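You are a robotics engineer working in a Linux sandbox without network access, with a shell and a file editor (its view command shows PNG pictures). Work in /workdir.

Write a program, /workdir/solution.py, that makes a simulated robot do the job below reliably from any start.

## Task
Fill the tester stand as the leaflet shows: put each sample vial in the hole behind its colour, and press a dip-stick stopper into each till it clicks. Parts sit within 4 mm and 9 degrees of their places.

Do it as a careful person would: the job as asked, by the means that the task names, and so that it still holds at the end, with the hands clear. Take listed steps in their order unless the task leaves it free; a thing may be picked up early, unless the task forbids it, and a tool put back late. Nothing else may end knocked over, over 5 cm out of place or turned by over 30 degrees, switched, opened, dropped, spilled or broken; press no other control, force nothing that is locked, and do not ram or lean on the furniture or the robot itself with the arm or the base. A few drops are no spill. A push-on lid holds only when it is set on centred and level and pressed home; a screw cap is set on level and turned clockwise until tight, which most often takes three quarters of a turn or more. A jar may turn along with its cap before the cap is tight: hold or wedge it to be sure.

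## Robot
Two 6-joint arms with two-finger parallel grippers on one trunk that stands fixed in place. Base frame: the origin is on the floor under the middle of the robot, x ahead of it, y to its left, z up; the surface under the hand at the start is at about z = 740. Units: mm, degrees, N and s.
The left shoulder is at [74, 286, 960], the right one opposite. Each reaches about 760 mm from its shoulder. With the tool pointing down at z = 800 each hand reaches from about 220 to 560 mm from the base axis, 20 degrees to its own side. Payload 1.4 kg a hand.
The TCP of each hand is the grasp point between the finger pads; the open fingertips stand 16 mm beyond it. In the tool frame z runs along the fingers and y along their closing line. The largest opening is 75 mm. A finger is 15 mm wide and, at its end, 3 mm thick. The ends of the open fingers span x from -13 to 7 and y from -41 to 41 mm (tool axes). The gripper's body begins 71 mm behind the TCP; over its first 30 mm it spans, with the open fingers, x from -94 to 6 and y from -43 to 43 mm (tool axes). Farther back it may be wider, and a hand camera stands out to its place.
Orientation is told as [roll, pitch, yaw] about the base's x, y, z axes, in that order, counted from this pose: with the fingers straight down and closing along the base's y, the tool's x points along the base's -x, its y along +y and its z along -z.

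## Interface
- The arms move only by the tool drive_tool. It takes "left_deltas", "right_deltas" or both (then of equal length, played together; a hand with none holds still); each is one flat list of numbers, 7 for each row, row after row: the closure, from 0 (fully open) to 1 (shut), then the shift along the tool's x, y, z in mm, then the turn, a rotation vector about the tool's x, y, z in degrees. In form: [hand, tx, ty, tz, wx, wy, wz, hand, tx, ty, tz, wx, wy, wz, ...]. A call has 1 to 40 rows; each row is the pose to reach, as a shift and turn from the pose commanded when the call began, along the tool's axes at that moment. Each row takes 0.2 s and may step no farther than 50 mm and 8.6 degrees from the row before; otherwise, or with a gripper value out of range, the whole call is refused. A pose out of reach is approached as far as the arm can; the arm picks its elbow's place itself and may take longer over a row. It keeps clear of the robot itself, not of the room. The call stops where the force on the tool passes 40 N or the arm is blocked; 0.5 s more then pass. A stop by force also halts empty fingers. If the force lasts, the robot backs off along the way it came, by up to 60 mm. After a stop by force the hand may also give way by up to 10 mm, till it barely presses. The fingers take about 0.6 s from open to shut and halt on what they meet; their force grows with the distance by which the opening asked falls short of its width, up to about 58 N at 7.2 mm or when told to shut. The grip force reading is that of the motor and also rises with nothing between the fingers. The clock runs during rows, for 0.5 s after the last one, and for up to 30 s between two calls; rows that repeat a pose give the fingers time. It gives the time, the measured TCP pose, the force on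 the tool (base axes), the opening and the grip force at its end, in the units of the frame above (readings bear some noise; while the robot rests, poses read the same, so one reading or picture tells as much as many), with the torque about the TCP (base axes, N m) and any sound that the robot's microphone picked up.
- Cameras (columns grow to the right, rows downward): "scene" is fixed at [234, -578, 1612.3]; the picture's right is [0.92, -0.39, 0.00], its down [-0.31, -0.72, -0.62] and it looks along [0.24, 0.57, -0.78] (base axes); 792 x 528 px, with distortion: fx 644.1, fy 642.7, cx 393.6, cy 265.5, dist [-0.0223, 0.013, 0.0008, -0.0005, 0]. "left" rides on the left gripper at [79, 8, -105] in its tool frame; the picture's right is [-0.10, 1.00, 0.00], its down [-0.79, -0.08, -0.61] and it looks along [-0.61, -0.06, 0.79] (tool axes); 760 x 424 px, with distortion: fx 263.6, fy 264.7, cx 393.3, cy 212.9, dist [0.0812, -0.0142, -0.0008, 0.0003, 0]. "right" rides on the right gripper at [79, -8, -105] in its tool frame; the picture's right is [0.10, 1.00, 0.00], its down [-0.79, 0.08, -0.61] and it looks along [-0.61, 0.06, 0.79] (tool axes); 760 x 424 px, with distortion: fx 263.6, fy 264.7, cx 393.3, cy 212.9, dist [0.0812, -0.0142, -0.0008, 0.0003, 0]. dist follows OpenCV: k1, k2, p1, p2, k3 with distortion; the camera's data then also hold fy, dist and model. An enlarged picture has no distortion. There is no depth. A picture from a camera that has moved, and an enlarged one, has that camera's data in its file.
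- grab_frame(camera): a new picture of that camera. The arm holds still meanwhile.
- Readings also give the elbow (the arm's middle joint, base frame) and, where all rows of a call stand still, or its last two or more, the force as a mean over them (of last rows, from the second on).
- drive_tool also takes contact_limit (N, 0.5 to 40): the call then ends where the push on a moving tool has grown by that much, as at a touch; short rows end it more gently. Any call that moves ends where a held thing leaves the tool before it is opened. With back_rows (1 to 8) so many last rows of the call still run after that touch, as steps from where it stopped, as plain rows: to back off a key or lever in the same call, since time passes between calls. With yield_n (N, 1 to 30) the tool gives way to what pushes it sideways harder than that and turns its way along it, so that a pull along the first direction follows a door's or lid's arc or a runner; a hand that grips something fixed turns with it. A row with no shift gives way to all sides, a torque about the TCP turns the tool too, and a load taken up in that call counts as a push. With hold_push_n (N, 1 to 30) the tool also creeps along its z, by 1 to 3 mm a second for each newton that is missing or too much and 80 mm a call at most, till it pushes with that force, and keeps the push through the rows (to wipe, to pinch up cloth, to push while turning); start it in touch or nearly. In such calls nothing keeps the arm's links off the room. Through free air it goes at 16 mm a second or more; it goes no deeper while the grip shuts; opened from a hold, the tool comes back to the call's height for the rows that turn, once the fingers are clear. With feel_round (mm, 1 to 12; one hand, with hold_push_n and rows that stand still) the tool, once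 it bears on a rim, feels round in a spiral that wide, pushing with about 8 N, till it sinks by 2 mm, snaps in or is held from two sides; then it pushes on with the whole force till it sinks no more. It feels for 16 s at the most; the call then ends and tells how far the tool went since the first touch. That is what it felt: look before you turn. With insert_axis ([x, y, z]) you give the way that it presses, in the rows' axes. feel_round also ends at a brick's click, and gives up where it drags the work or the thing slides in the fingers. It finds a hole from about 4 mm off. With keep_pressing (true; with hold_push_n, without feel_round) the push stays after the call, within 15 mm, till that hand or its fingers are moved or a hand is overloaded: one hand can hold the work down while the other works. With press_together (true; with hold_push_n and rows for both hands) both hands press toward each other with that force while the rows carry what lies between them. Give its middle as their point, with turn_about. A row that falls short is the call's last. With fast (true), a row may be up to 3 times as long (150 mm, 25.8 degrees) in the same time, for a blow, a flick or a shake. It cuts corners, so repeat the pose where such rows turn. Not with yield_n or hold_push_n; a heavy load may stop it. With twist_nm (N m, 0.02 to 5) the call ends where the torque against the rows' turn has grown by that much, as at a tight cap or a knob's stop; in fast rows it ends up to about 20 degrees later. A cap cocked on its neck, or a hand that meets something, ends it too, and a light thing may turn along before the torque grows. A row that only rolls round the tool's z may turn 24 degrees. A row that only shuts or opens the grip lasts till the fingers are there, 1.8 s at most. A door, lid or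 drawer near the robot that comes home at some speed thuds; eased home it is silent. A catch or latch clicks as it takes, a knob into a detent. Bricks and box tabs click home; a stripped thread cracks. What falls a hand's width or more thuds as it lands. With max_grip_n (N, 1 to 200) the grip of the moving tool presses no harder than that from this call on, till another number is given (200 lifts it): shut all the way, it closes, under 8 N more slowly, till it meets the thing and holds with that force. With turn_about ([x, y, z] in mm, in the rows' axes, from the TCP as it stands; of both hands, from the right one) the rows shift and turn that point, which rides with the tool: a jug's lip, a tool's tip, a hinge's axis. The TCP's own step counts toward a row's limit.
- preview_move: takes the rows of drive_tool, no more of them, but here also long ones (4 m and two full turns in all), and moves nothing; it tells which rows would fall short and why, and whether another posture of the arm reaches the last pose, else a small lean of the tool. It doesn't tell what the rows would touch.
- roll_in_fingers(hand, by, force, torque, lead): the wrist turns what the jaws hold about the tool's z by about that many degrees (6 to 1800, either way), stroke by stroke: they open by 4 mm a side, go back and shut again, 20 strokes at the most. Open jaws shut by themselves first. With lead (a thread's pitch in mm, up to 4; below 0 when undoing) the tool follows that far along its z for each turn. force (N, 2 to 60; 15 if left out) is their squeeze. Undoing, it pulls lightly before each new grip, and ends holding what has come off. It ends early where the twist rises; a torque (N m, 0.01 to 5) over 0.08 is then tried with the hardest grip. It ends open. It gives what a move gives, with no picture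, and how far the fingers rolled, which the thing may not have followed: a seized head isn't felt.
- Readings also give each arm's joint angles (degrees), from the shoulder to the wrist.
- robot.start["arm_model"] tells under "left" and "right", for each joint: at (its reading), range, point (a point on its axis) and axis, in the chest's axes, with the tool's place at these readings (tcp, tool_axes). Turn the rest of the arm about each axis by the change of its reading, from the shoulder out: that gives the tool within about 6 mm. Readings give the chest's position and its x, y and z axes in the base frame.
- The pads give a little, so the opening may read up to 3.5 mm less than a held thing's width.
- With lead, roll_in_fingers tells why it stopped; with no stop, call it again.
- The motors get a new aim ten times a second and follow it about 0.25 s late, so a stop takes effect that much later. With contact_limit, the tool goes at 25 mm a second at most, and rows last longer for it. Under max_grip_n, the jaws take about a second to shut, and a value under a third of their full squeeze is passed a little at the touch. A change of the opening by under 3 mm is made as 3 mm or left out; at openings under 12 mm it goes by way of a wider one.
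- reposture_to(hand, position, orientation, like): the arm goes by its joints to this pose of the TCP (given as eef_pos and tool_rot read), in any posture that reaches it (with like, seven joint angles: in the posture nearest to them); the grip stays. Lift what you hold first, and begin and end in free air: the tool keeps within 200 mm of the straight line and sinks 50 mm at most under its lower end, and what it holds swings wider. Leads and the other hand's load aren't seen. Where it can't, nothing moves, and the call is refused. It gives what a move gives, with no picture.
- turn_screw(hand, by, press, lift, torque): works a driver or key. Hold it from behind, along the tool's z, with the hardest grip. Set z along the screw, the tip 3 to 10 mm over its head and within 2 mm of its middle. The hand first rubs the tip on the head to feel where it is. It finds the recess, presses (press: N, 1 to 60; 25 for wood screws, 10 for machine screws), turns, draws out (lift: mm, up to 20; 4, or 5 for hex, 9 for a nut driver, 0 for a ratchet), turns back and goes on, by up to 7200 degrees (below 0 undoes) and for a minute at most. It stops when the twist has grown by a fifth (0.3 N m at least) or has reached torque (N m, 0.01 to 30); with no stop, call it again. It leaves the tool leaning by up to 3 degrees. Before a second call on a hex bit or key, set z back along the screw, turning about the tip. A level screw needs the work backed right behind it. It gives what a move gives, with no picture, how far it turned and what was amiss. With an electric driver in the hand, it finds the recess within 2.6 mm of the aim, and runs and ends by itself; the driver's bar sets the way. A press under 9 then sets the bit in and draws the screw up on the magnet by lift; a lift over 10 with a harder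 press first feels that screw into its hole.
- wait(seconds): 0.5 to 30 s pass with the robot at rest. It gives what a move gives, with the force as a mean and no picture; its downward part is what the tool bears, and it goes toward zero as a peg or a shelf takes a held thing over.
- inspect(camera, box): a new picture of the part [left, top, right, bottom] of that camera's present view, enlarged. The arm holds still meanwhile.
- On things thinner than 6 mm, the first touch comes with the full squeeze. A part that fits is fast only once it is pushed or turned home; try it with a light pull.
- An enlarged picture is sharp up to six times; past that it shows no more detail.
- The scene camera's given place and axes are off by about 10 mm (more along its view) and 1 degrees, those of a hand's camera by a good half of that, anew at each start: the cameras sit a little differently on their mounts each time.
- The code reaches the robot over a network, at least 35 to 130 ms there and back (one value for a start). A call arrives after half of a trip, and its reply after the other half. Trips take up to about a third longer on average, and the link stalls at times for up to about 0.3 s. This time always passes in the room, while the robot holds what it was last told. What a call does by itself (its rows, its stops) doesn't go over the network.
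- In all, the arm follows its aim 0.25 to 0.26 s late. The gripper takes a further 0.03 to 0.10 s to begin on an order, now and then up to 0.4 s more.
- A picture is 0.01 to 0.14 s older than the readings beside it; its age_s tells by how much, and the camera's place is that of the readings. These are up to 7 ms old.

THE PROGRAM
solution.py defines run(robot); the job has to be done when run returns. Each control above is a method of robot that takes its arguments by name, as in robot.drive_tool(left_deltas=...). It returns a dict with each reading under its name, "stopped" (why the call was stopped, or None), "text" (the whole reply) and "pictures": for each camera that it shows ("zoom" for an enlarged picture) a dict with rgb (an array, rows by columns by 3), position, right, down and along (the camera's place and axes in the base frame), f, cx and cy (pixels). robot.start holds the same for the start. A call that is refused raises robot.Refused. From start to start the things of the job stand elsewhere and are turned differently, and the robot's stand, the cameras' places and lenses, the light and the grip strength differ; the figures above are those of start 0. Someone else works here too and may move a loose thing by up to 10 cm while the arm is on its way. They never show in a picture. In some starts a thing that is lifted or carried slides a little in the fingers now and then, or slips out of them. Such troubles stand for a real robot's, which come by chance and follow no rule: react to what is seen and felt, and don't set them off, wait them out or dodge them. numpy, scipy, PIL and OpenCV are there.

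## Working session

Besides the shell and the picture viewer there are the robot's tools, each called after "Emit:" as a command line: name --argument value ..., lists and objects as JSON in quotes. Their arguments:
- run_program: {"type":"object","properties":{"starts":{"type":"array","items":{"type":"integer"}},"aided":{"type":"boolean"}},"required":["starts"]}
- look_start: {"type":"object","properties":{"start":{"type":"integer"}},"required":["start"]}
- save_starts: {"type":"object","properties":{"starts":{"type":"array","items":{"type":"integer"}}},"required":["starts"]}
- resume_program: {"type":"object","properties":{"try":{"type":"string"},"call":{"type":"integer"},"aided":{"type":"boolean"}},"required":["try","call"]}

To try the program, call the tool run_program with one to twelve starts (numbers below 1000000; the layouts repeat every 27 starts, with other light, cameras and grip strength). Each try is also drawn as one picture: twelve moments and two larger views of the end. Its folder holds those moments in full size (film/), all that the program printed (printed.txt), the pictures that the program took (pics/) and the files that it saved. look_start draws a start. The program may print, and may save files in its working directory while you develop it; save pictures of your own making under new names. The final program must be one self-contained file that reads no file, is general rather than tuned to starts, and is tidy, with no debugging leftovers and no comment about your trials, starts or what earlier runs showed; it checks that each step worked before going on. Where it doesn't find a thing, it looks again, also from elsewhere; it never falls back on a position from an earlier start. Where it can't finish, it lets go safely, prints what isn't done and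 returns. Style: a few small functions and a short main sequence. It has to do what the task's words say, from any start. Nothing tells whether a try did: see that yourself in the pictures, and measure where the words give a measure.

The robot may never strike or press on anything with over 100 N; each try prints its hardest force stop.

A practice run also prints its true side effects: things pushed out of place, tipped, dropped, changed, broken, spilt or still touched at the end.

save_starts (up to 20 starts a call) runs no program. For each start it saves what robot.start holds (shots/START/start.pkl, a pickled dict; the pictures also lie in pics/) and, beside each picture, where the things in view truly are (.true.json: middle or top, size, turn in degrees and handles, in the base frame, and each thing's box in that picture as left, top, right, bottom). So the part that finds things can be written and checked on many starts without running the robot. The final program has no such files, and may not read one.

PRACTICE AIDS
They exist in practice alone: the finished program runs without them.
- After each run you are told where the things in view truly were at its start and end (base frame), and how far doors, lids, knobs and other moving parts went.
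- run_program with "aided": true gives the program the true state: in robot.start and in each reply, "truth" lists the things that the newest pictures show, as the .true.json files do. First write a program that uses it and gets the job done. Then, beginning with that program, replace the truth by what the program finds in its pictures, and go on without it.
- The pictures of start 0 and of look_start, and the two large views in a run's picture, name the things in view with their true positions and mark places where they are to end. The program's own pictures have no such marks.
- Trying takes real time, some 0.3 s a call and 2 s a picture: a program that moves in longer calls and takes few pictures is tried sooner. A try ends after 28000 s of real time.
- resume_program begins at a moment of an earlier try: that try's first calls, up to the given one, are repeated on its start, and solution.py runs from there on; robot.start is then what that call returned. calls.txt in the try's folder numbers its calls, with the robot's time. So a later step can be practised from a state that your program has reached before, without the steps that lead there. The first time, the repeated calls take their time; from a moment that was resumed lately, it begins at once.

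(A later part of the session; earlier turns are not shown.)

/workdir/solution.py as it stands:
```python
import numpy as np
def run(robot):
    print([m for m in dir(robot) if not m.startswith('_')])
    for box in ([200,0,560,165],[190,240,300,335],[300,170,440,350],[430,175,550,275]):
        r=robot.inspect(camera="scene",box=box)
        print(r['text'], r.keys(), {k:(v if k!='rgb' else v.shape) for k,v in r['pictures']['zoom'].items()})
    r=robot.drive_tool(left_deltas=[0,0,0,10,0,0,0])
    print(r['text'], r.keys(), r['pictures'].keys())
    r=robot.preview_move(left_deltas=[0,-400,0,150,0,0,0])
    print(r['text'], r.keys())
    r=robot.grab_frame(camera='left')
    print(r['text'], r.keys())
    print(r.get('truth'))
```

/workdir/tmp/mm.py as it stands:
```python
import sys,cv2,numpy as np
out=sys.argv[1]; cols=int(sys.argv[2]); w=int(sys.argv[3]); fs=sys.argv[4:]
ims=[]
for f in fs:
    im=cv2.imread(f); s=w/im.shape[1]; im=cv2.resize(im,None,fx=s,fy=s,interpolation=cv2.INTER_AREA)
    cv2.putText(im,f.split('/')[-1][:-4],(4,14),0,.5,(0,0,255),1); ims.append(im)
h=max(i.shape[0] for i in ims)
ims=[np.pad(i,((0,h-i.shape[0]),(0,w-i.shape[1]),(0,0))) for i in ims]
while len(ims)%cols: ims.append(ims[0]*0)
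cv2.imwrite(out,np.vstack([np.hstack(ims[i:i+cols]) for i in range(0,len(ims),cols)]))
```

View /workdir/tmp/a.png

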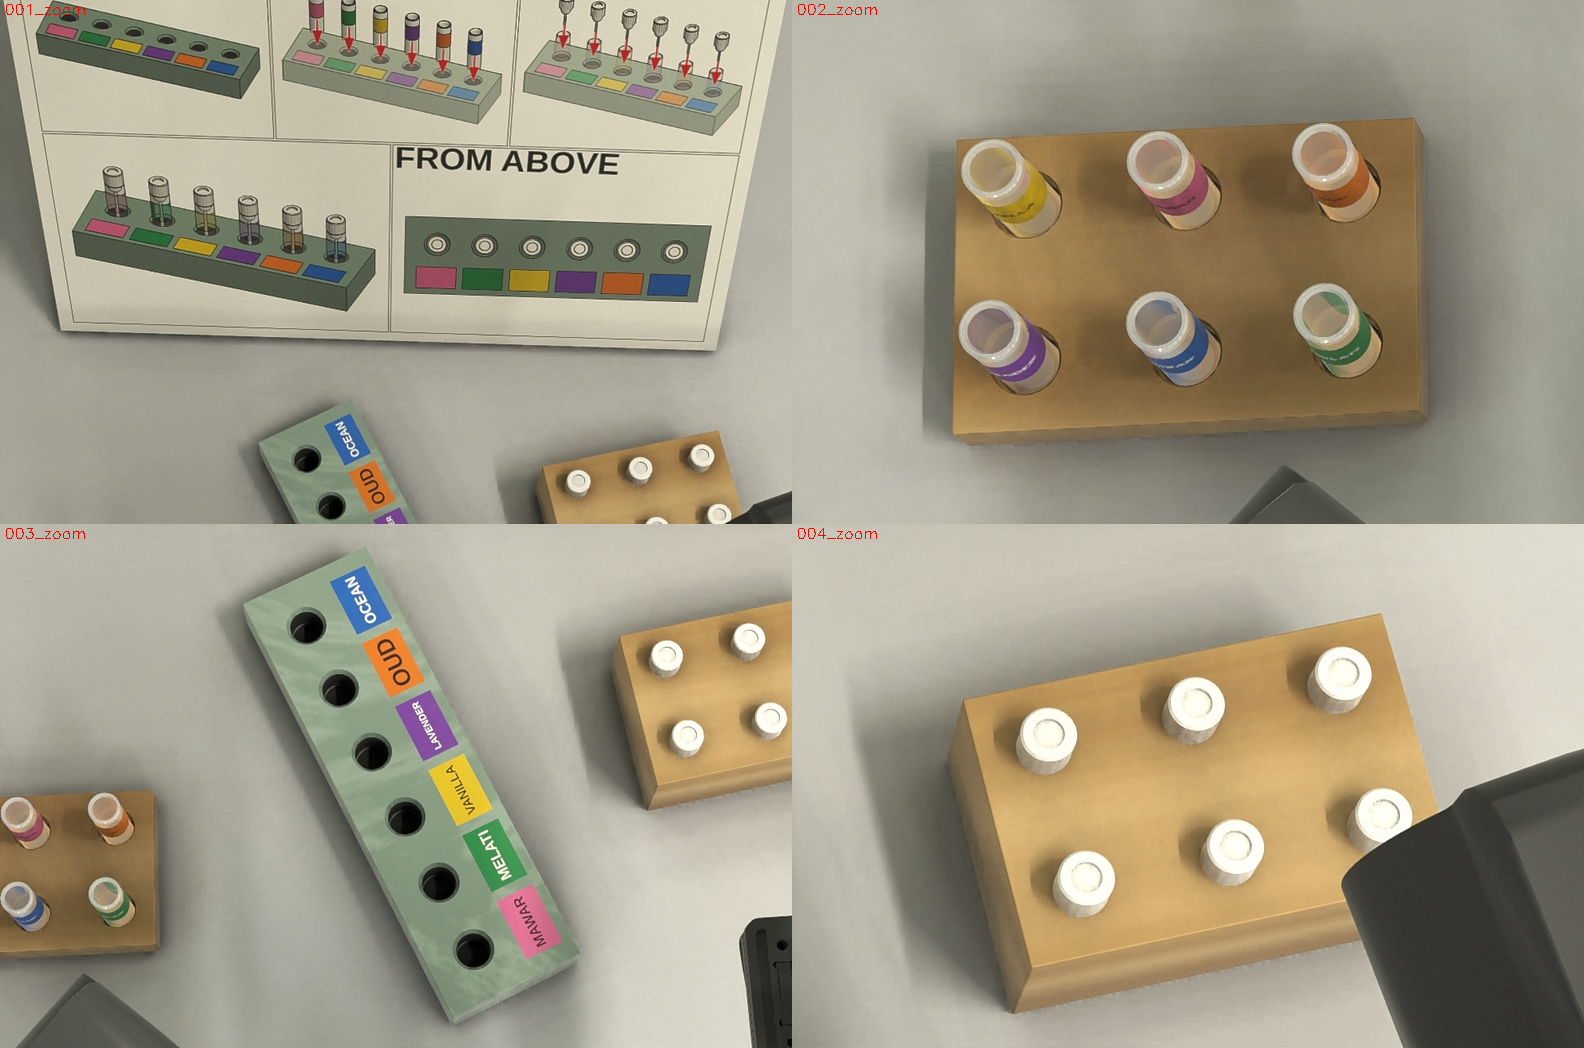

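```bash
cd /workdir; cat > tmp/lay.py <<'E'
import json,numpy as np,pickle
def truth(s):
    th=json.load(open(f'/workdir/shots/{s}/pics/000_scene.true.json'))['things']
    st=[t for t in th if 'stand' in t['name']][0]
    a=np.radians(st['yaw']); u=np.array([np.cos(a),np.sin(a)]); v=np.array([-u[1],u[0]])
    holes=np.array([np.array(st['centre'][:2])+u*(i-2.5)*34+v*11 for i in range(6)])
    V=np.array([t['centre'][:2] for t in th if 'sample' in t['name']])
    S=np.array([t['centre'][:2] for t in th if 'dip' in t['name']])
    return st,holes,V,S
if __name__=='__main__':
    L=np.array([60,300]);R=np.array([60,-300])
    for s in range(27):
        st,H,V,S=truth(s)
        d=lambda P,A:np.linalg.norm(P-A,axis=1)
        f=lambda x:'%d-%d'%(x.min(),x.max())
        print(s,'yaw',st['yaw'],'H L',f(d(H,L)),'R',f(d(H,R)),'best',int(np.minimum(d(H,L),d(H,R)).max()),'| V L',f(d(V,L)),'R',f(d(V,R)),'| S L',f(d(S,L)),'R',f(d(S,R)))
    for s in (0,1,2,27):
        print(pickle.load(open(f'shots/{s}/start.pkl','rb'))['arm_model']['left'])
E
python3 tmp/lay.py
```

```text
0 yaw 161.0 H L 507-662 R 417-538 best 538 | V L 411-492 R 615-674 | S L 639-721 R 349-409
1 yaw -75.0 H L 517-631 R 585-638 best 592 | V L 394-456 R 655-732 | S L 597-679 R 423-477
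2 yaw -27.0 H L 430-600 R 565-634 best 600 | V L 508-551 R 722-806 | S L 588-653 R 468-546
3 yaw 22.0 H L 560-648 R 453-622 best 622 | V L 464-528 R 568-648 | S L 691-775 R 494-534
4 yaw 143.0 H L 502-671 R 552-617 best 617 | V L 424-478 R 602-685 | S L 640-725 R 423-473
5 yaw 52.0 H L 533-554 R 483-646 best 554 | V L 405-463 R 622-702 | S L 631-716 R 444-483
6 yaw -22.0 H L 572-742 R 686-785 best 742 | V L 480-523 R 719-803 | S L 590-654 R 460-539
7 yaw -60.0 H L 460-617 R 497-508 best 502 | V L 428-483 R 609-692 | S L 678-762 R 446-486
8 yaw 136.0 H L 455-624 R 495-534 best 534 | V L 421-466 R 598-683 | S L 652-722 R 385-457
9 yaw -6.0 H L 466-631 R 603-723 best 631 | V L 476-548 R 712-776 | S L 560-644 R 463-518
10 yaw -20.0 H L 495-663 R 562-664 best 663 | V L 357-414 R 594-674 | S L 618-702 R 462-512
11 yaw 53.0 H L 507-523 R 460-624 best 523 | V L 473-525 R 681-752 | S L 623-696 R 387-459
12 yaw 26.0 H L 516-619 R 532-700 best 619 | V L 391-446 R 593-676 | S L 654-738 R 450-504
13 yaw -12.0 H L 509-664 R 474-603 best 603 | V L 507-585 R 626-685 | S L 646-731 R 408-449
14 yaw -150.0 H L 486-565 R 462-631 best 565 | V L 419-461 R 657-742 | S L 638-723 R 489-530
15 yaw 30.0 H L 537-601 R 430-600 best 600 | V L 446-507 R 632-710 | S L 664-731 R 439-512
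16 yaw -152.0 H L 537-612 R 450-620 best 612 | V L 405-488 R 616-669 | S L 615-682 R 407-483
17 yaw -145.0 H L 546-573 R 352-520 best 520 | V L 494-549 R 615-696 | S L 609-694 R 318-360
18 yaw -17.0 H L 470-639 R 577-678 best 639 | V L 424-493 R 678-748 | S L 591-666 R 456-525
19 yaw -83.0 H L 514-636 R 478-539 best 523 | V L 422-495 R 580-654 | S L 640-721 R 371-427
20 yaw -109.0 H L 549-585 R 507-640 best 558 | V L 315-399 R 513-581 | S L 656-741 R 476-529
21 yaw 173.0 H L 448-607 R 534-655 best 607 | V L 439-487 R 663-745 | S L 613-656 R 459-544
22 yaw -124.0 H L 495-514 R 393-552 best 496 | V L 477-520 R 684-768 | S L 626-711 R 381-420
23 yaw 136.0 H L 425-594 R 483-514 best 514 | V L 465-546 R 670-721 | S L 698-763 R 495-566
24 yaw 16.0 H L 526-659 R 584-745 best 659 | V L 447-488 R 663-748 | S L 552-636 R 483-531
25 yaw -80.0 H L 515-637 R 508-563 best 537 | V L 460-499 R 630-715 | S L 608-692 R 342-392
26 yaw -147.0 H L 466-556 R 517-686 best 556 | V L 349-424 R 673-751 | S L 549-633 R 482-527
{'at': [44.14, 17.41, 0.0, 83.48, 78.82, 90.23, 44.2], 'range': [[-148.0, 173.0], [-88.0, 118.0], [0.0, 0.0], [2.0, 175.0], [-88.0, 88.0], [2.0, 178.0], [-118.0, 118.0]], 'point': [[60.0, 300.0, -40.9], [74.3, 286.1, 0.0], [74.3, 286.1, 0.0], [131.0, 231.0, 251.9], [311.8, 55.6, 264.5], [340.5, 27.9, 190.7], [312.3, 55.4, 155.2]], 'axis': [[0.0, 0.0, -1.0], [0.6964, 0.7177, 0.0], [0.0, 0.0, 0.0], [0.6964, 0.7177, 0.0], [0.6964, 0.7177, 0.0], [0.7177, -0.6964, 0.005], [-0.0064, 0.0006, 1.0]], 'slides': [False, False, False, False, False, False, False], 'tcp': [269.2, 55.2, 24.0], 'tool_axes': [[-1.0, -0.0012, -0.0064], [-0.0012, 1.0, -0.0006], [0.0064, -0.0006, -1.0]]}
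{'at': [-36.28, 4.51, 0.0, 103.8, 71.28, 90.39, -36.28], 'range': [[-148.0, 173.0], [-88.0, 118.0], [0.0, 0.0], [2.0, 175.0], [-88.0, 88.0], [2.0, 178.0], [-118.0, 118.0]], 'point': [[60.0, 300.0, -40.9], [76.1, 311.8, 0.0], [76.1, 311.8, 0.0], [92.9, 324.1, 263.2], [295.6, 472.9, 243.2], [327.8, 496.6, 169.5], [296.1, 473.5, 133.9]], 'axis': [[0.0, 0.0, -1.0], [-0.5917, 0.8062, 0.0], [0.0, 0.0, 0.0], [-0.5917, 0.8062, 0.0], [-0.5917, 0.8062, 0.0], [0.8061, 0.5917, 0.0073], [-0.0019, -0.0098, 1.0]], 'slides': [False, False, False, False, False, False, False], 'tcp': [252.3, 474.8, 2.8], 'tool_axes': [[-1.0, 0.0001, -0.0019], [0.0001, 1.0, 0.0098], [0.0019, 0.0098, -1.0]]}
{'at': [14.49, 11.26, 0.0, 95.94, 72.62, 90.3, 14.54], 'range': [[-148.0, 173.0], [-88.0, 118.0], [0.0, 0.0], [2.0, 175.0], [-88.0, 88.0], [2.0, 178.0], [-118.0, 118.0]], 'point': [[60.0, 300.0, -40.9], [79.4, 295.0, 0.0], [79.4, 295.0, 0.0], [129.3, 282.1, 258.9], [373.0, 219.1, 243.8], [411.5, 209.1, 169.9], [373.4, 219.2, 134.5]], 'axis': [[0.0, 0.0, -1.0], [0.2503, 0.9682, 0.0], [0.0, 0.0, 0.0], [0.2503, 0.9682, 0.0], [0.2503, 0.9682, 0.0], [0.9682, -0.2503, 0.0031], [-0.0043, -0.0043, 1.0]], 'slides': [False, False, False, False, False, False, False], 'tcp': [330.0, 219.7, 3.3], 'tool_axes': [[-1.0, -0.0008, -0.0043], [-0.0008, 1.0, 0.0043], [0.0043, 0.0043, -1.0]]}
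{'at': [-26.37, 5.27, 0.0, 103.03, 71.42, 90.61, -26.38], 'range': [[-148.0, 173.0], [-88.0, 118.0], [0.0, 0.0], [2.0, 175.0], [-88.0, 88.0], [2.0, 178.0], [-118.0, 118.0]], 'point': [[60.0, 300.0, -40.9], [77.9, 308.9, 0.0], [77.9, 308.9, 0.0], [99.7, 319.6, 262.9], [324.9, 431.3, 242.9], [360.6, 449.1, 169.1], [325.2, 431.9, 133.6]], 'axis': [[0.0, 0.0, -1.0], [-0.4442, 0.8959, 0.0], [0.0, 0.0, 0.0], [-0.4442, 0.8959, 0.0], [-0.4442, 0.8959, 0.0], [0.8959, 0.4442, 0.0049], [0.0003, -0.0116, 0.9999]], 'slides': [False, False, False, False, False, False, False], 'tcp': [281.2, 433.5, 2.7], 'tool_axes': [[-1.0, 0.0001, 0.0003], [0.0001, 0.9999, 0.0116], [-0.0003, 0.0116, -0.9999]]}
```

```bash
cd /workdir; python3 - <<'E'
import cv2,numpy as np
a=cv2.imread('shots/21/pics/000_scene.png')[40:320,240:560]
b=cv2.imread('shots/2/pics/000_scene.png')[10:290,80:400]
cv2.imwrite('tmp/a.png',cv2.resize(((np.hstack([a,b])/255.)**.6*255).astype('uint8'),None,fx=2.2,fy=2.2,interpolation=cv2.INTER_CUBIC))
E
```

```text
(no output)
```

View /workdir/tmp/a.png

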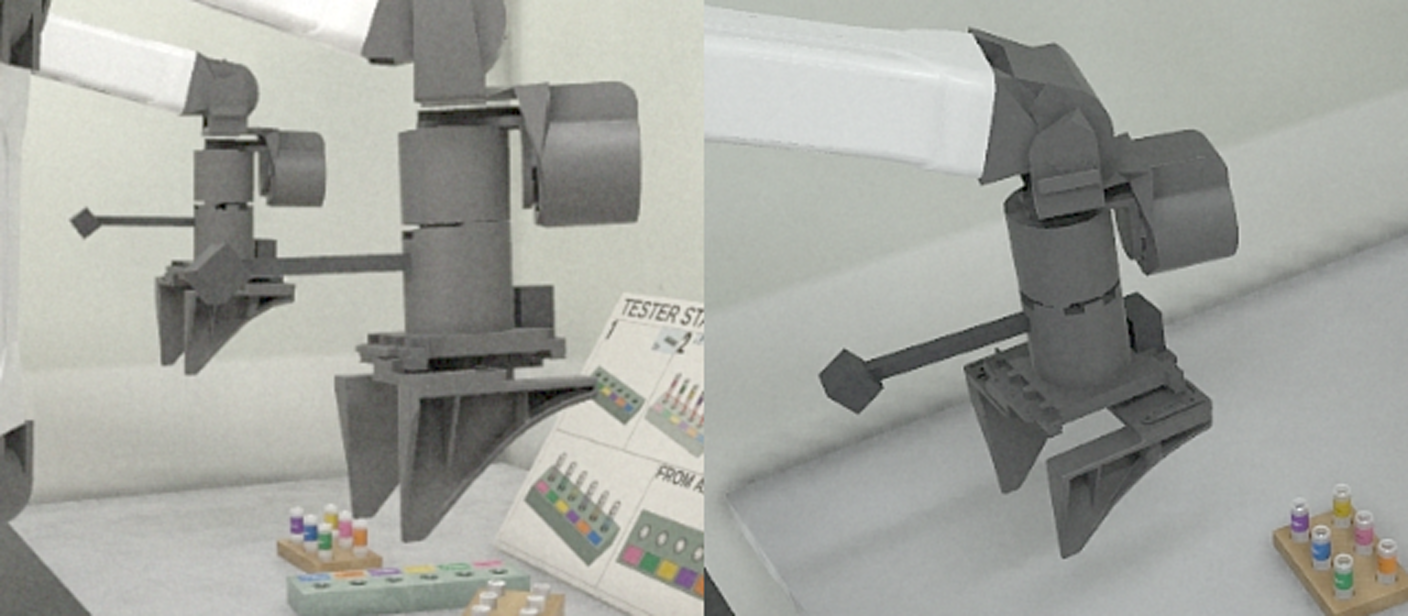

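```bash
cd /workdir; cat > tmp/lib0.py <<'E'
import numpy as np, os, time, pickle
from scipy.spatial.transform import Rotation as Rot
np.set_printoptions(precision=2,suppress=True,linewidth=200)
DOWN=np.diag([-1.,1,-1])
BASE={'left':np.array([60.,300]),'right':np.array([60.,-300])}
def pose(r,h):
    return np.array(r[h+'_eef_pos'],float),Rot.from_euler('xyz',r[h+'_tool_rot'],degrees=True).as_matrix()@DOWN
def lean(az,th):
    return Rot.from_euler('yz',[-th,az],degrees=True).as_matrix()@DOWN
def azim(h,p):
    d=np.array(p[:2])-BASE[h]; return np.degrees(np.arctan2(d[1],d[0]))
class Arm:
    def __init__(s,robot,h):
        s.robot,s.h=robot,h; s.r=robot.start; s.p,s.R=pose(s.r,h); s.g=0
    def rows(s,way,step=30,ang=7):
        rows=[];p0,R0=s.p,s.R
        for p,R in way:
            p=np.array(p,float)
            w=Rot.from_matrix(R0.T@R).as_rotvec()
            n=max(1,int(np.ceil(max(np.linalg.norm(p-p0)/step,np.degrees(np.linalg.norm(w))/ang))))
            for k in range(1,n+1):
                pk=p0+(p-p0)*k/n; Rk=R0@Rot.from_rotvec(w*k/n).as_matrix()
                rows+=[s.g,*(s.R.T@(pk-s.p)),*Rot.from_matrix(s.R.T@Rk).as_rotvec(degrees=True)]
            p0,R0=p,R
        return [float(x) for x in rows]
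    def go(s,way,step=30,**kw):
        s.r=s.robot.drive_tool(**{s.h+'_deltas':s.rows(way,step)},**kw)
        s.p,s.R=np.array(way[-1][0],float),way[-1][1]
        return s.r
    def show(s,tag=''):
        p,R=pose(s.r,s.h); h=s.h
        print(tag,'cmd',s.p,'err',p-s.p,'rot',Rot.from_matrix(R@s.R.T).as_rotvec(degrees=True),'F',s.r[h+'_force'],'w',s.r[h+'_width'],'q',s.r[h+'_joint angles'],s.r['stopped'] or '')
E
cat tmp/lib0.py > solution.py; cat >> solution.py <<'E'
def run(robot):
    print(os.getcwd())
    L=Arm(robot,'left');R=Arm(robot,'right')
    t=time.time()
    p=np.array([480,60,900.]);Q=lean(azim('left',p),30)
    L.go([(p,Q)]);L.show('arrive')
    L.go([(p,Q)]*3);L.show('wait')
    for ax in range(3):
        for d in [1,1,1,1,1,1,-1,-1,-1,-1,-1,-1,-1,-1]:
            p=p+np.eye(3)[ax]*d
            L.go([(p,Q)]);L.show(f'{ax} {d}')
    print(time.time()-t)
    robot.grab_frame(camera='left')
    q=np.array([430,-80,930.]);Q2=lean(azim('right',q)+25,45)
    R.go([(q,Q2)]);R.show()
    robot.grab_frame(camera='right')
    robot.grab_frame(camera='scene')
    L.g=1;L.go([(p,Q)]*3);L.show('shut')
    robot.grab_frame(camera='left')
    robot.grab_frame(camera='right')
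    print(time.time()-t)
E
```

```text
(no output)
```

Emit:
run_program --starts '[3]'

```text
start 3: the program ran to its end; ended at 45 s after 51 calls; force stops 0; side effects: none; picture: runs/004_start3/film.png
truly, at the start (base frame, mm): marble tester stand middle [545.0, -69.0, 753.0], turned 22.0 degrees; pink sample vial middle [534.0, 103.0, 768.0], turned -92.0 degrees; green sample vial middle [495.0, 66.0, 768.0], turned -92.0 degrees; yellow sample vial middle [535.0, 141.0, 768.0], turned -92.0 degrees; purple sample vial middle [497.0, 142.0, 768.0], turned -92.0 degrees; orange sample vial middle [533.0, 65.0, 768.0], turned -92.0 degrees; blue sample vial middle [496.0, 104.0, 768.0], turned -92.0 degrees; dip-stick stopper middle [545.0, -193.0, 772.0], turned -82.0 degrees; dip-stick stopper middle [550.0, -231.0, 772.0], turned -82.0 degrees; dip-stick stopper middle [555.0, -269.0, 772.0], turned -82.0 degrees; dip-stick stopper middle [583.0, -188.0, 772.0], turned -82.0 degrees; dip-stick stopper middle [588.0, -226.0, 772.0], turned -82.0 degrees; dip-stick stopper middle [593.0, -263.0, 772.0], turned -82.0 degrees; stopper block middle [569.0, -228.0, 763.0], turned -82.0 degrees; vial block middle [515.0, 103.0, 748.0], turned -92.0 degrees; blue roll-on bottle middle [495.0, -448.0, 773.0], turned -90.0 degrees
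truly, at the end (base frame, mm): marble tester stand middle [545.0, -69.0, 753.0], turned 22.0 degrees; pink sample vial middle [534.0, 103.0, 768.0], turned -92.0 degrees; green sample vial middle [495.0, 66.0, 768.0], turned -92.0 degrees; yellow sample vial middle [535.0, 141.0, 768.0], turned -92.0 degrees; purple sample vial middle [497.0, 142.0, 768.0], turned -92.0 degrees; orange sample vial middle [533.0, 65.0, 768.0], turned -92.0 degrees; blue sample vial middle [496.0, 104.0, 768.0], turned -92.0 degrees; dip-stick stopper middle [545.0, -193.0, 772.0], turned -82.0 degrees; dip-stick stopper middle [550.0, -231.0, 772.0], turned -82.0 degrees; dip-stick stopper middle [555.0, -269.0, 772.0], turned -82.0 degrees; dip-stick stopper middle [583.0, -188.0, 772.0], turned -82.0 degrees; dip-stick stopper middle [588.0, -226.0, 772.0], turned -82.0 degrees; dip-stick stopper middle [593.0, -263.0, 772.0], turned -82.0 degrees; vial block middle [515.0, 103.0, 748.0], turned -92.0 degrees; stopper block middle [569.0, -228.0, 763.0], turned -82.0 degrees; tester stand leaflet middle [799.0, -95.0, 873.0], turned -96.0 degrees
.22 -0.01] F [-7.4, 4.0, -1.9] w 75.0 q [29.8, 30.7, 0.0, 86.3, 33.2, 90.1, 0.0] 
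1 -1 cmd [478.  58. 900.] err [-0.7  1.3 -0.4] rot [ 0.12  0.04 -0.11] F [0.4, 1.5, -0.7] w 75.0 q [30.0, 30.7, 0.0, 86.2, 33.3, 90.2, 0.1] 
2 1 cmd [478.  58. 901.] err [-0.7  1.3 -1.4] rot [ 0.12  0.04 -0.11] F [-0.7, 1.2, -0.1] w 75.0 q [30.0, 30.7, 0.0, 86.2, 33.3, 90.2, 0.1] 
2 1 cmd [478.  58. 902.] err [ 0.2  0.8 -0.6] rot [ 0.08 -0.04 -0.11] F [-1.8, 0.7, -0.8] w 75.0 q [30.0, 30.7, 0.0, 85.8, 33.5, 90.2, 0.1] 
2 1 cmd [478.  58. 903.] err [ 0.1  0.7 -1.1] rot [ 0.12  0.04 -0.11] F [-2.7, 1.7, -0.5] w 75.0 q [30.0, 30.7, 0.0, 85.7, 33.7, 90.2, 0.1] 
2 1 cmd [478.  58. 904.] err [ 0.2  0.7 -1.2] rot [ 0.12  0.04 -0.11] F [-1.8, 1.1, -1.1] w 75.0 q [30.0, 30.7, 0.0, 85.5, 33.9, 90.2, 0.1] 
2 1 cmd [478.  58. 905.] err [ 0.3  0.6 -1.3] rot [ 0.12  0.04 -0.11] F [-1.4, 1.8, -0.3] w 75.0 q [30.0, 30.7, 0.0, 85.3, 34.1, 90.2, 0.1] 
2 1 cmd [478.  58. 906.] err [-0.2  0.7 -2.3] rot [ 0.17  0.13 -0.11] F [-7.9, 5.0, -1.8] w 75.0 q [30.0, 30.7, 0.0, 85.2, 34.4, 90.2, 0.1] 
2 -1 cmd [478.  58. 905.] err [-0.2  0.6 -1.1] rot [ 0.17  0.13 -0.11] F [-0.4, 0.4, -0.1] w 75.0 q [30.1, 30.7, 0.0, 85.2, 34.3, 90.2, 0.1] 
2 -1 cmd [478.  58. 904.] err [-0.2  0.6 -0.2] rot [ 0.17  0.13 -0.11] F [-0.1, 0.4, 0.3] w 75.0 q [30.1, 30.7, 0.0, 85.2, 34.3, 90.2, 0.2] 
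2 -1 cmd [478.  58. 903.] err [0.  0.4 0.9] rot [ 0.12  0.04 -0.11] F [1.5, -0.2, 0.7] w 75.0 q [30.1, 30.7, 0.0, 85.2, 34.2, 90.2, 0.2] 
2 -1 cmd [478.  58. 902.] err [0.  0.4 1.9] rot [ 0.12  0.04 -0.11] F [-0.1, 0.1, 1.2] w 75.0 q [30.1, 30.7, 0.0, 85.2, 34.3, 90.2, 0.2] 
2 -1 cmd [478.  58. 901.] err [0.3 0.3 2.5] rot [ 0.08 -0.04 -0.11] F [0.5, -0.1, 1.0] w 75.0 q [30.1, 30.7, 0.0, 85.3, 34.0, 90.2, 0.2] 
2 -1 cmd [478.  58. 900.] err [-0.2  0.4  1.1] rot [ 0.12  0.04 -0.11] F [-4.7, 2.1, -0.7] w 75.0 q [30.1, 30.7, 0.0, 85.7, 33.7, 90.2, 0.2] 
2 -1 cmd [478.  58. 899.] err [0.2 0.3 2. ] rot [ 0.08 -0.04 -0.11] F [-0.2, 0.2, 0.5] w 75.0 q [30.1, 30.7, 0.0, 85.9, 33.4, 90.2, 0.2] 
2 -1 cmd [478.  58. 898.] err [0.2 0.  2.8] rot [ 0.03 -0.13 -0.11] F [1.7, -0.3, 2.6] w 75.0 q [30.1, 30.7, 0.0, 85.9, 33.4, 90.2, 0.2] 
25.021698713302612
 cmd [430. -80. 930.] err [ 1.2 -1.7  1.9] rot [ 0.09 -0.23 -0.38] F [-3.8, -1.1, -1.0] w 75.0 q [24.6, 10.2, 0.0, 112.9, 16.0, 68.8, -22.9] 
shut cmd [478.  58. 898.] err [0.  0.7 0.6] rot [-0.05 -0.09 -0.06] F [1.3, -0.1, 0.2] w 0.0 q [30.0, 30.7, 0.0, 86.5, 32.7, 90.2, 0.2] 
32.95956254005432
```

```bash
cd /workdir; d=$(ls -d runs/* | tail -1); cat $d/printed.txt; ls $d/pics
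```

```text
/workdir/runs/004_start3
arrive cmd [480.  60. 900.] err [-2.5  0.   0.5] rot [0.3  0.17 0.14] F [-8.2, 5.1, -1.8] w 75.0 q [30.0, 30.7, 0.0, 85.9, 33.7, 90.3, 0.2] 
wait cmd [480.  60. 900.] err [-1.3  0.8  1.1] rot [0.12 0.04 0.19] F [-2.6, 0.4, 0.1] w 75.0 q [29.8, 30.7, 0.0, 85.8, 33.7, 90.2, 0.2] 
0 1 cmd [481.  60. 900.] err [-1.2  0.7  1.1] rot [0.12 0.04 0.29] F [-7.7, 3.7, -0.9] w 75.0 q [29.7, 30.9, 0.0, 85.5, 33.7, 90.2, 0.2] 
0 1 cmd [482.  60. 900.] err [-0.7  0.1  2. ] rot [ 0.03 -0.13  0.19] F [-4.2, 2.4, -0.2] w 75.0 q [29.7, 31.0, 0.0, 85.2, 33.7, 90.2, 0.1] 
0 1 cmd [483.  60. 900.] err [-0.2 -0.7  1.8] rot [-0.02 -0.22  0.2 ] F [-2.6, 1.3, -0.8] w 75.0 q [29.7, 31.3, 0.0, 84.8, 33.8, 90.2, 0.1] 
0 1 cmd [484.  60. 900.] err [-1.  -1.4  1.9] rot [ 0.05 -0.26  0.25] F [-8.3, 4.4, -1.5] w 75.0 q [29.8, 31.4, 0.0, 84.6, 33.9, 90.3, 0.1] 
0 1 cmd [485.  60. 900.] err [-1.1 -0.8  1.7] rot [ 0.1  -0.17  0.25] F [-7.4, 4.6, -0.9] w 75.0 q [29.7, 31.6, 0.0, 84.3, 33.9, 90.2, 0.0] 
0 1 cmd [486.  60. 900.] err [ 0.  -1.1  1.5] rot [ 0.05 -0.26  0.25] F [-1.8, 0.6, -0.3] w 75.0 q [29.6, 32.0, 0.0, 83.8, 34.0, 90.2, 0.0] 
0 -1 cmd [485.  60. 900.] err [ 0.4 -2.1  1.5] rot [ 0.05 -0.26  0.15] F [1.2, -1.5, 1.9] w 75.0 q [29.7, 32.0, 0.0, 83.9, 33.9, 90.2, 0.0] 
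0 -1 cmd [484.  60. 900.] err [ 1.2 -1.1  1.3] rot [ 0.05 -0.26  0.25] F [0.5, -1.8, 0.4] w 75.0 q [29.6, 31.9, 0.0, 84.0, 33.9, 90.2, 0.0] 
0 -1 cmd [483.  60. 900.] err [ 1.  -0.6 -0.5] rot [0.2  0.   0.24] F [1.3, -0.6, 1.0] w 75.0 q [29.6, 31.9, 0.0, 84.3, 33.9, 90.2, 0.0] 
0 -1 cmd [482.  60. 900.] err [ 0.4 -0.2 -1.9] rot [0.35 0.26 0.14] F [1.8, -1.4, 0.3] w 75.0 q [29.7, 31.9, 0.0, 84.6, 33.9, 90.2, 0.0] 
0 -1 cmd [481.  60. 900.] err [ 0.4  0.2 -2.8] rot [0.4  0.35 0.14] F [2.2, -2.7, 0.9] w 75.0 q [29.7, 31.8, 0.0, 84.9, 33.8, 90.2, 0.0] 
0 -1 cmd [480.  60. 900.] err [ 0.4  0.6 -3. ] rot [0.45 0.43 0.14] F [2.6, -0.7, 0.4] w 75.0 q [29.7, 31.6, 0.0, 85.3, 33.7, 90.2, 0.0] 
0 -1 cmd [479.  60. 900.] err [-0.5  0.8 -2.2] rot [0.45 0.43 0.04] F [4.0, -1.6, -0.7] w 75.0 q [29.8, 31.3, 0.0, 85.7, 33.7, 90.3, 0.1] 
0 -1 cmd [478.  60. 900.] err [ 0.5  0.9 -2.5] rot [0.45 0.43 0.04] F [1.9, -1.8, 0.1] w 75.0 q [29.8, 31.3, 0.0, 85.6, 33.7, 90.2, 0.1] 
1 1 cmd [478.  61. 900.] err [-0.7  0.8 -2.8] rot [0.45 0.43 0.14] F [2.6, -1.3, -0.5] w 75.0 q [29.8, 30.9, 0.0, 86.2, 33.5, 90.2, 0.0] 
1 1 cmd [478.  62. 900.] err [-0.3  0.7 -3.2] rot [0.45 0.43 0.14] F [1.6, -1.0, -0.5] w 75.0 q [29.7, 31.0, 0.0, 86.2, 33.5, 90.2, 0.0] 
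1 1 cmd [478.  63. 900.] err [-0.2  0.7 -3.6] rot [0.45 0.44 0.24] F [3.6, -2.1, 1.4] w 75.0 q [29.6, 30.8, 0.0, 86.5, 33.2, 90.2, 0.0] 
1 1 cmd [478.  64. 900.] err [ 0.   0.2 -3.6] rot [0.45 0.44 0.24] F [2.1, -1.4, 0.3] w 75.0 q [29.5, 30.8, 0.0, 86.5, 33.3, 90.1, -0.1] 
1 1 cmd [478.  65. 900.] err [ 0.3 -0.4 -3.4] rot [0.45 0.44 0.24] F [2.3, -0.7, 0.3] w 75.0 q [29.4, 30.8, 0.0, 86.5, 33.3, 90.1, -0.2] 
1 1 cmd [478.  66. 900.] err [-0.3 -0.2 -3.4] rot [0.45 0.44 0.24] F [-0.1, -0.2, -2.0] w 75.0 q [29.3, 30.6, 0.0, 86.8, 33.2, 90.0, -0.3] 
1 -1 cmd [478.  65. 900.] err [-0.4  0.3 -3.8] rot [0.5  0.52 0.24] F [-0.3, -0.1, -0.3] w 75.0 q [29.4, 30.7, 0.0, 86.8, 33.2, 90.1, -0.2] 
1 -1 cmd [478.  64. 900.] err [-0.5  1.1 -3.6] rot [0.45 0.44 0.24] F [1.0, -0.7, -0.3] w 75.0 q [29.4, 30.6, 0.0, 86.8, 33.2, 90.1, -0.2] 
1 -1 cmd [478.  63. 900.] err [-0.9  1.4 -3.7] rot [0.45 0.43 0.14] F [0.6, 1.0, 0.7] w 75.0 q [29.5, 30.6, 0.0, 86.8, 33.2, 90.1, -0.2] 
1 -1 cmd [478.  62. 900.] err [-1.1  2.  -3.5] rot [0.45 0.43 0.04] F [-0.2, 0.7, -1.6] w 75.0 q [29.6, 30.6, 0.0, 86.8, 33.2, 90.1, -0.2] 
1 -1 cmd [478.  61. 900.] err [-0.8  1.8 -2.9] rot [0.4  0.35 0.04] F [-4.8, 2.2, -0.9] w 75.0 q [29.7, 30.7, 0.0, 86.6, 33.2, 90.1, -0.1] 
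1 -1 cmd [478.  60. 900.] err [-0.3  1.6 -1.5] rot [ 0.3   0.17 -0.06] F [0.1, 2.0, -0.5] w 75.0 q [29.8, 30.7, 0.0, 86.4, 33.2, 90.2, -0.1] 
1 -1 cmd [478.  59. 900.] err [-0.3  2.1 -1.4] rot [ 0.22  0.22 -0.01] F [-7.4, 4.0, -1.9] w 75.0 q [29.8, 30.7, 0.0, 86.3, 33.2, 90.1, 0.0] 
1 -1 cmd [478.  58. 900.] err [-0.7  1.3 -0.4] rot [ 0.12  0.04 -0.11] F [0.4, 1.5, -0.7] w 75.0 q [30.0, 30.7, 0.0, 86.2, 33.3, 90.2, 0.1] 
2 1 cmd [478.  58. 901.] err [-0.7  1.3 -1.4] rot [ 0.12  0.04 -0.11] F [-0.7, 1.2, -0.1] w 75.0 q [30.0, 30.7, 0.0, 86.2, 33.3, 90.2, 0.1] 
2 1 cmd [478.  58. 902.] err [ 0.2  0.8 -0.6] rot [ 0.08 -0.04 -0.11] F [-1.8, 0.7, -0.8] w 75.0 q [30.0, 30.7, 0.0, 85.8, 33.5, 90.2, 0.1] 
2 1 cmd [478.  58. 903.] err [ 0.1  0.7 -1.1] rot [ 0.12  0.04 -0.11] F [-2.7, 1.7, -0.5] w 75.0 q [30.0, 30.7, 0.0, 85.7, 33.7, 90.2, 0.1] 
2 1 cmd [478.  58. 904.] err [ 0.2  0.7 -1.2] rot [ 0.12  0.04 -0.11] F [-1.8, 1.1, -1.1] w 75.0 q [30.0, 30.7, 0.0, 85.5, 33.9, 90.2, 0.1] 
2 1 cmd [478.  58. 905.] err [ 0.3  0.6 -1.3] rot [ 0.12  0.04 -0.11] F [-1.4, 1.8, -0.3] w 75.0 q [30.0, 30.7, 0.0, 85.3, 34.1, 90.2, 0.1] 
2 1 cmd [478.  58. 906.] err [-0.2  0.7 -2.3] rot [ 0.17  0.13 -0.11] F [-7.9, 5.0, -1.8] w 75.0 q [30.0, 30.7, 0.0, 85.2, 34.4, 90.2, 0.1] 
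2 -1 cmd [478.  58. 905.] err [-0.2  0.6 -1.1] rot [ 0.17  0.13 -0.11] F [-0.4, 0.4, -0.1] w 75.0 q [30.1, 30.7, 0.0, 85.2, 34.3, 90.2, 0.1] 
2 -1 cmd [478.  58. 904.] err [-0.2  0.6 -0.2] rot [ 0.17  0.13 -0.11] F [-0.1, 0.4, 0.3] w 75.0 q [30.1, 30.7, 0.0, 85.2, 34.3, 90.2, 0.2] 
2 -1 cmd [478.  58. 903.] err [0.  0.4 0.9] rot [ 0.12  0.04 -0.11] F [1.5, -0.2, 0.7] w 75.0 q [30.1, 30.7, 0.0, 85.2, 34.2, 90.2, 0.2] 
2 -1 cmd [478.  58. 902.] err [0.  0.4 1.9] rot [ 0.12  0.04 -0.11] F [-0.1, 0.1, 1.2] w 75.0 q [30.1, 30.7, 0.0, 85.2, 34.3, 90.2, 0.2] 
2 -1 cmd [478.  58. 901.] err [0.3 0.3 2.5] rot [ 0.08 -0.04 -0.11] F [0.5, -0.1, 1.0] w 75.0 q [30.1, 30.7, 0.0, 85.3, 34.0, 90.2, 0.2] 
2 -1 cmd [478.  58. 900.] err [-0.2  0.4  1.1] rot [ 0.12  0.04 -0.11] F [-4.7, 2.1, -0.7] w 75.0 q [30.1, 30.7, 0.0, 85.7, 33.7, 90.2, 0.2] 
2 -1 cmd [478.  58. 899.] err [0.2 0.3 2. ] rot [ 0.08 -0.04 -0.11] F [-0.2, 0.2, 0.5] w 75.0 q [30.1, 30.7, 0.0, 85.9, 33.4, 90.2, 0.2] 
2 -1 cmd [478.  58. 898.] err [0.2 0.  2.8] rot [ 0.03 -0.13 -0.11] F [1.7, -0.3, 2.6] w 75.0 q [30.1, 30.7, 0.0, 85.9, 33.4, 90.2, 0.2] 
25.021698713302612
 cmd [430. -80. 930.] err [ 1.2 -1.7  1.9] rot [ 0.09 -0.23 -0.38] F [-3.8, -1.1, -1.0] w 75.0 q [24.6, 10.2, 0.0, 112.9, 16.0, 68.8, -22.9] 
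shut cmd [478.  58. 898.] err [0.  0.7 0.6] rot [-0.05 -0.09 -0.06] F [1.3, -0.1, 0.2] w 0.0 q [30.0, 30.7, 0.0, 86.5, 32.7, 90.2, 0.2] 
32.95956254005432
000_left.json
000_left.png
000_right.json
000_right.png
000_scene.json
000_scene.png
052_left.json
052_left.png
055_right.json
055_right.png
056_scene.json
056_scene.png
058_left.json
058_left.png
059_right.json
059_right.png
```

```bash
cd /workdir; d=runs/004_start3/pics; python3 tmp/mm.py tmp/a.png 2 760 $d/052_left.png $d/055_right.png $d/058_left.png $d/056_scene.png
```

```text
(no output)
```

View /workdir/tmp/a.png

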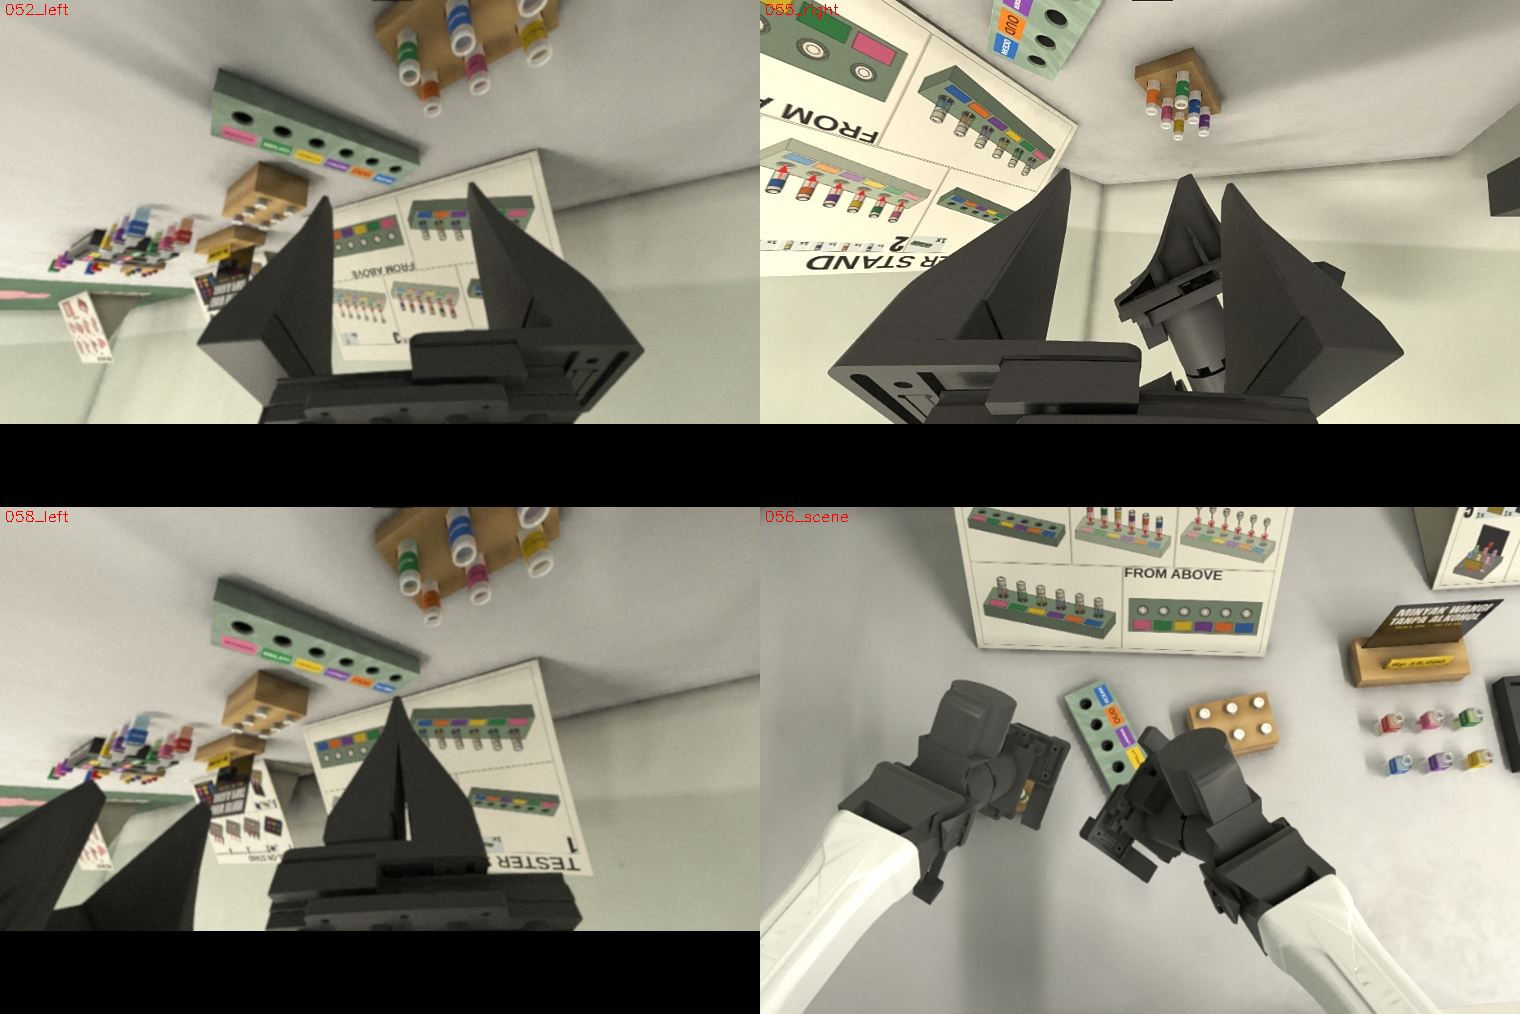

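```bash
cd /workdir; cat > tmp/geo.py <<'E'
import cv2,numpy as np,json
from scipy import ndimage as ni
im=cv2.imread('runs/003_start3/pics/003_zoom.png')
# top corners: (x,y) model -> px
src=np.float32([[-108,32],[-108,-32],[108,-32],[108,32]])
dst=np.float32([[454,1011-524],[580,951-524],[365,547-524],[243,604-524]])
H=cv2.getPerspectiveTransform(src,dst)
S=6
M=np.array([[1/S,0,-120],[0,-1/S,40],[0,0,1]])
r=cv2.warpPerspective(im,H@M,(240*S,80*S),flags=cv2.WARP_INVERSE_MAP|cv2.INTER_CUBIC)
hsv=cv2.cvtColor(r,cv2.COLOR_BGR2HSV)
m=ni.binary_fill_holes(hsv[...,1]>125)&ni.binary_fill_holes(hsv[...,2]>75)
l,n=ni.label(ni.binary_opening(m,iterations=3))
for s in ni.find_objects(l): print('label',s[1].start/S-120,s[1].stop/S-120,40-s[0].start/S,40-s[0].stop/S)
for th in (55,125):
  l,n=ni.label(ni.binary_opening(hsv[...,2]<th,iterations=8))
  for s in ni.find_objects(l): print('hole',th,np.round([(s[1].start+s[1].stop)/2/S-120,(s[1].stop-s[1].start)/S,40-(s[0].start+s[0].stop)/2/S,(s[0].stop-s[0].start)/S],2))
cv2.imwrite('tmp/a.png',r)
E
python3 tmp/geo.py
```

```text
label -58.666666666666664 -57.5 14.833333333333332 13.666666666666668
label -58.0 -56.0 12.833333333333332 10.833333333333332
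label 9.5 11.333333333333343 11.166666666666668 8.666666666666668
label 16.166666666666657 17.666666666666657 11.166666666666668 9.5
label -58.833333333333336 -56.666666666666664 10.666666666666668 6.666666666666664
label -51.0 -49.0 10.5 8.833333333333332
label -16.5 -14.5 10.5 8.5
label 81.16666666666666 82.5 10.333333333333332 9.0
label -93.83333333333333 -92.66666666666667 10.166666666666668 9.0
label -24.66666666666667 -22.16666666666667 10.0 8.166666666666668
label 44.0 51.66666666666666 9.666666666666668 4.833333333333336
label -86.5 -85.33333333333334 9.5 8.333333333333332
label 17.833333333333343 19.0 9.5 8.333333333333332
label 12.833333333333343 17.0 9.333333333333332 3.6666666666666643
label 81.33333333333334 84.83333333333334 9.0 6.166666666666664
label -93.33333333333333 -92.0 8.833333333333332 7.333333333333336
label -20.5 -16.66666666666667 8.833333333333332 5.5
label 78.0 79.66666666666666 8.666666666666668 7.0
label -56.5 -55.33333333333333 8.5 7.333333333333336
label -57.333333333333336 -53.33333333333333 6.833333333333336 5.0
label -21.83333333333333 -20.0 6.833333333333336 4.666666666666664
label -31.33333333333333 -1.6666666666666714 -8.666666666666664 -27.33333333333333
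label -65.33333333333334 -36.5 -9.0 -26.83333333333333
label 37.16666666666666 66.5 -9.0 -27.5
label 71.5 100.16666666666666 -9.333333333333336 -27.5
label 3.8333333333333286 31.833333333333343 -9.5 -17.5
label -78.33333333333334 -76.66666666666666 -9.833333333333336 -11.166666666666664
label -97.83333333333333 -96.66666666666667 -15.5 -16.666666666666664
label -91.83333333333333 -89.0 -15.5 -18.833333333333336
label -77.33333333333334 -73.5 -15.5 -18.666666666666664
label -85.83333333333334 -84.66666666666666 -15.666666666666664 -16.833333333333336
label -81.5 -78.66666666666666 -15.666666666666664 -18.833333333333336
label 4.0 31.833333333333343 -18.0 -26.66666666666667
hole 55 [-86.58  15.5   11.17  16.  ]
hole 55 [-51.92  15.5   11.    15.67]
hole 55 [-17.5   15.33  10.83  15.67]
hole 55 [16.83 15.33 10.5  15.67]
hole 55 [50.83 15.   10.42 15.5 ]
hole 55 [84.75 14.83 10.17 15.33]
hole 125 [ -2.33 220.67  36.33   7.33]
hole 125 [-86.17  18.67  10.83  19.  ]
hole 125 [-51.58  18.5   10.83  19.  ]
hole 125 [-16.92  18.5   10.42  18.5 ]
hole 125 [50.75 16.5  10.17 18.33]
hole 125 [84.58 16.17  9.92 18.5 ]
hole 125 [17.5  18.33  9.92 17.83]
hole 125 [109.92   3.17   6.75  13.17]
hole 125 [-115.33    7.33   -9.     33.67]
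hole 125 [110.08   3.17  -5.33   9.67]
```

View /workdir/tmp/a.png

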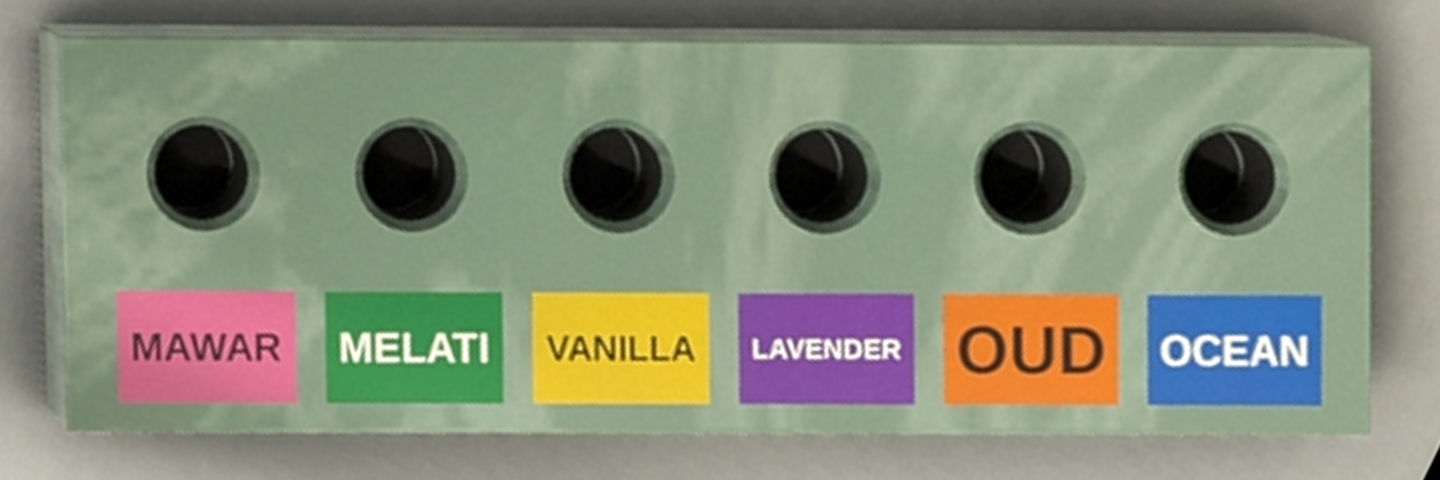

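```bash
cd /workdir; cat tmp/lib0.py > solution.py; cat >> solution.py <<'E'
def run(robot):
    T=robot.start['truth']
    st=np.array([t for t in T if 'marble' in t['name']][0]['centre'][:2])
    V=np.mean([t['centre'][:2] for t in T if 'sample' in t['name']],0)
    S=np.mean([t['centre'][:2] for t in T if 'dip' in t['name']],0)
    log=[]
    arms={h:Arm(robot,h) for h in BASE}
    home={h:(np.array([270,BASE[h][1]*1.2,960.]),lean(0,0)) for h in BASE}
    for h in BASE: arms[h].go([home[h]])
    rng=np.random.default_rng(0)
    for h,rack in (('left',V),('right',S)):
        A=arms[h]
        for tgt in (st,rack):
            az=azim(h,tgt); u=np.array([np.cos(np.radians(az)),np.sin(np.radians(az))]); D=np.linalg.norm(tgt-BASE[h])
            for back,z,th,da in [(200,940,0,0),(120,880,10,0),(60,860,20,0),(60,860,20,20),(60,860,20,-20),(0,840,30,0),(0,840,30,15),(0,840,30,-15),(0,840,40,0),(30,825,35,0),(120,880,10,0)]:
                t=np.radians(th); d=min(D-back,20+490+240*np.sin(t)-44*np.cos(t)-(z-800)*.35)
                p=np.r_[BASE[h]+u*d,z]
                A.go([(p,lean(az+da,th))]*2)
                a=robot.grab_frame(camera=h)
                e={'h':h,'r':{k:v for k,v in A.r.items()},'pic':a['pictures'][h],'truth':a['truth'],'tgt':'stand' if tgt is st else 'rack'}
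                if z<850: e['zoom']=robot.inspect(camera=h,box=[203,10,583,222])['pictures']['zoom']
                log.append(e)
        A.go([home[h]])
    pickle.dump(log,open('log.pkl','wb'))
E
```

```text
(no output)
```

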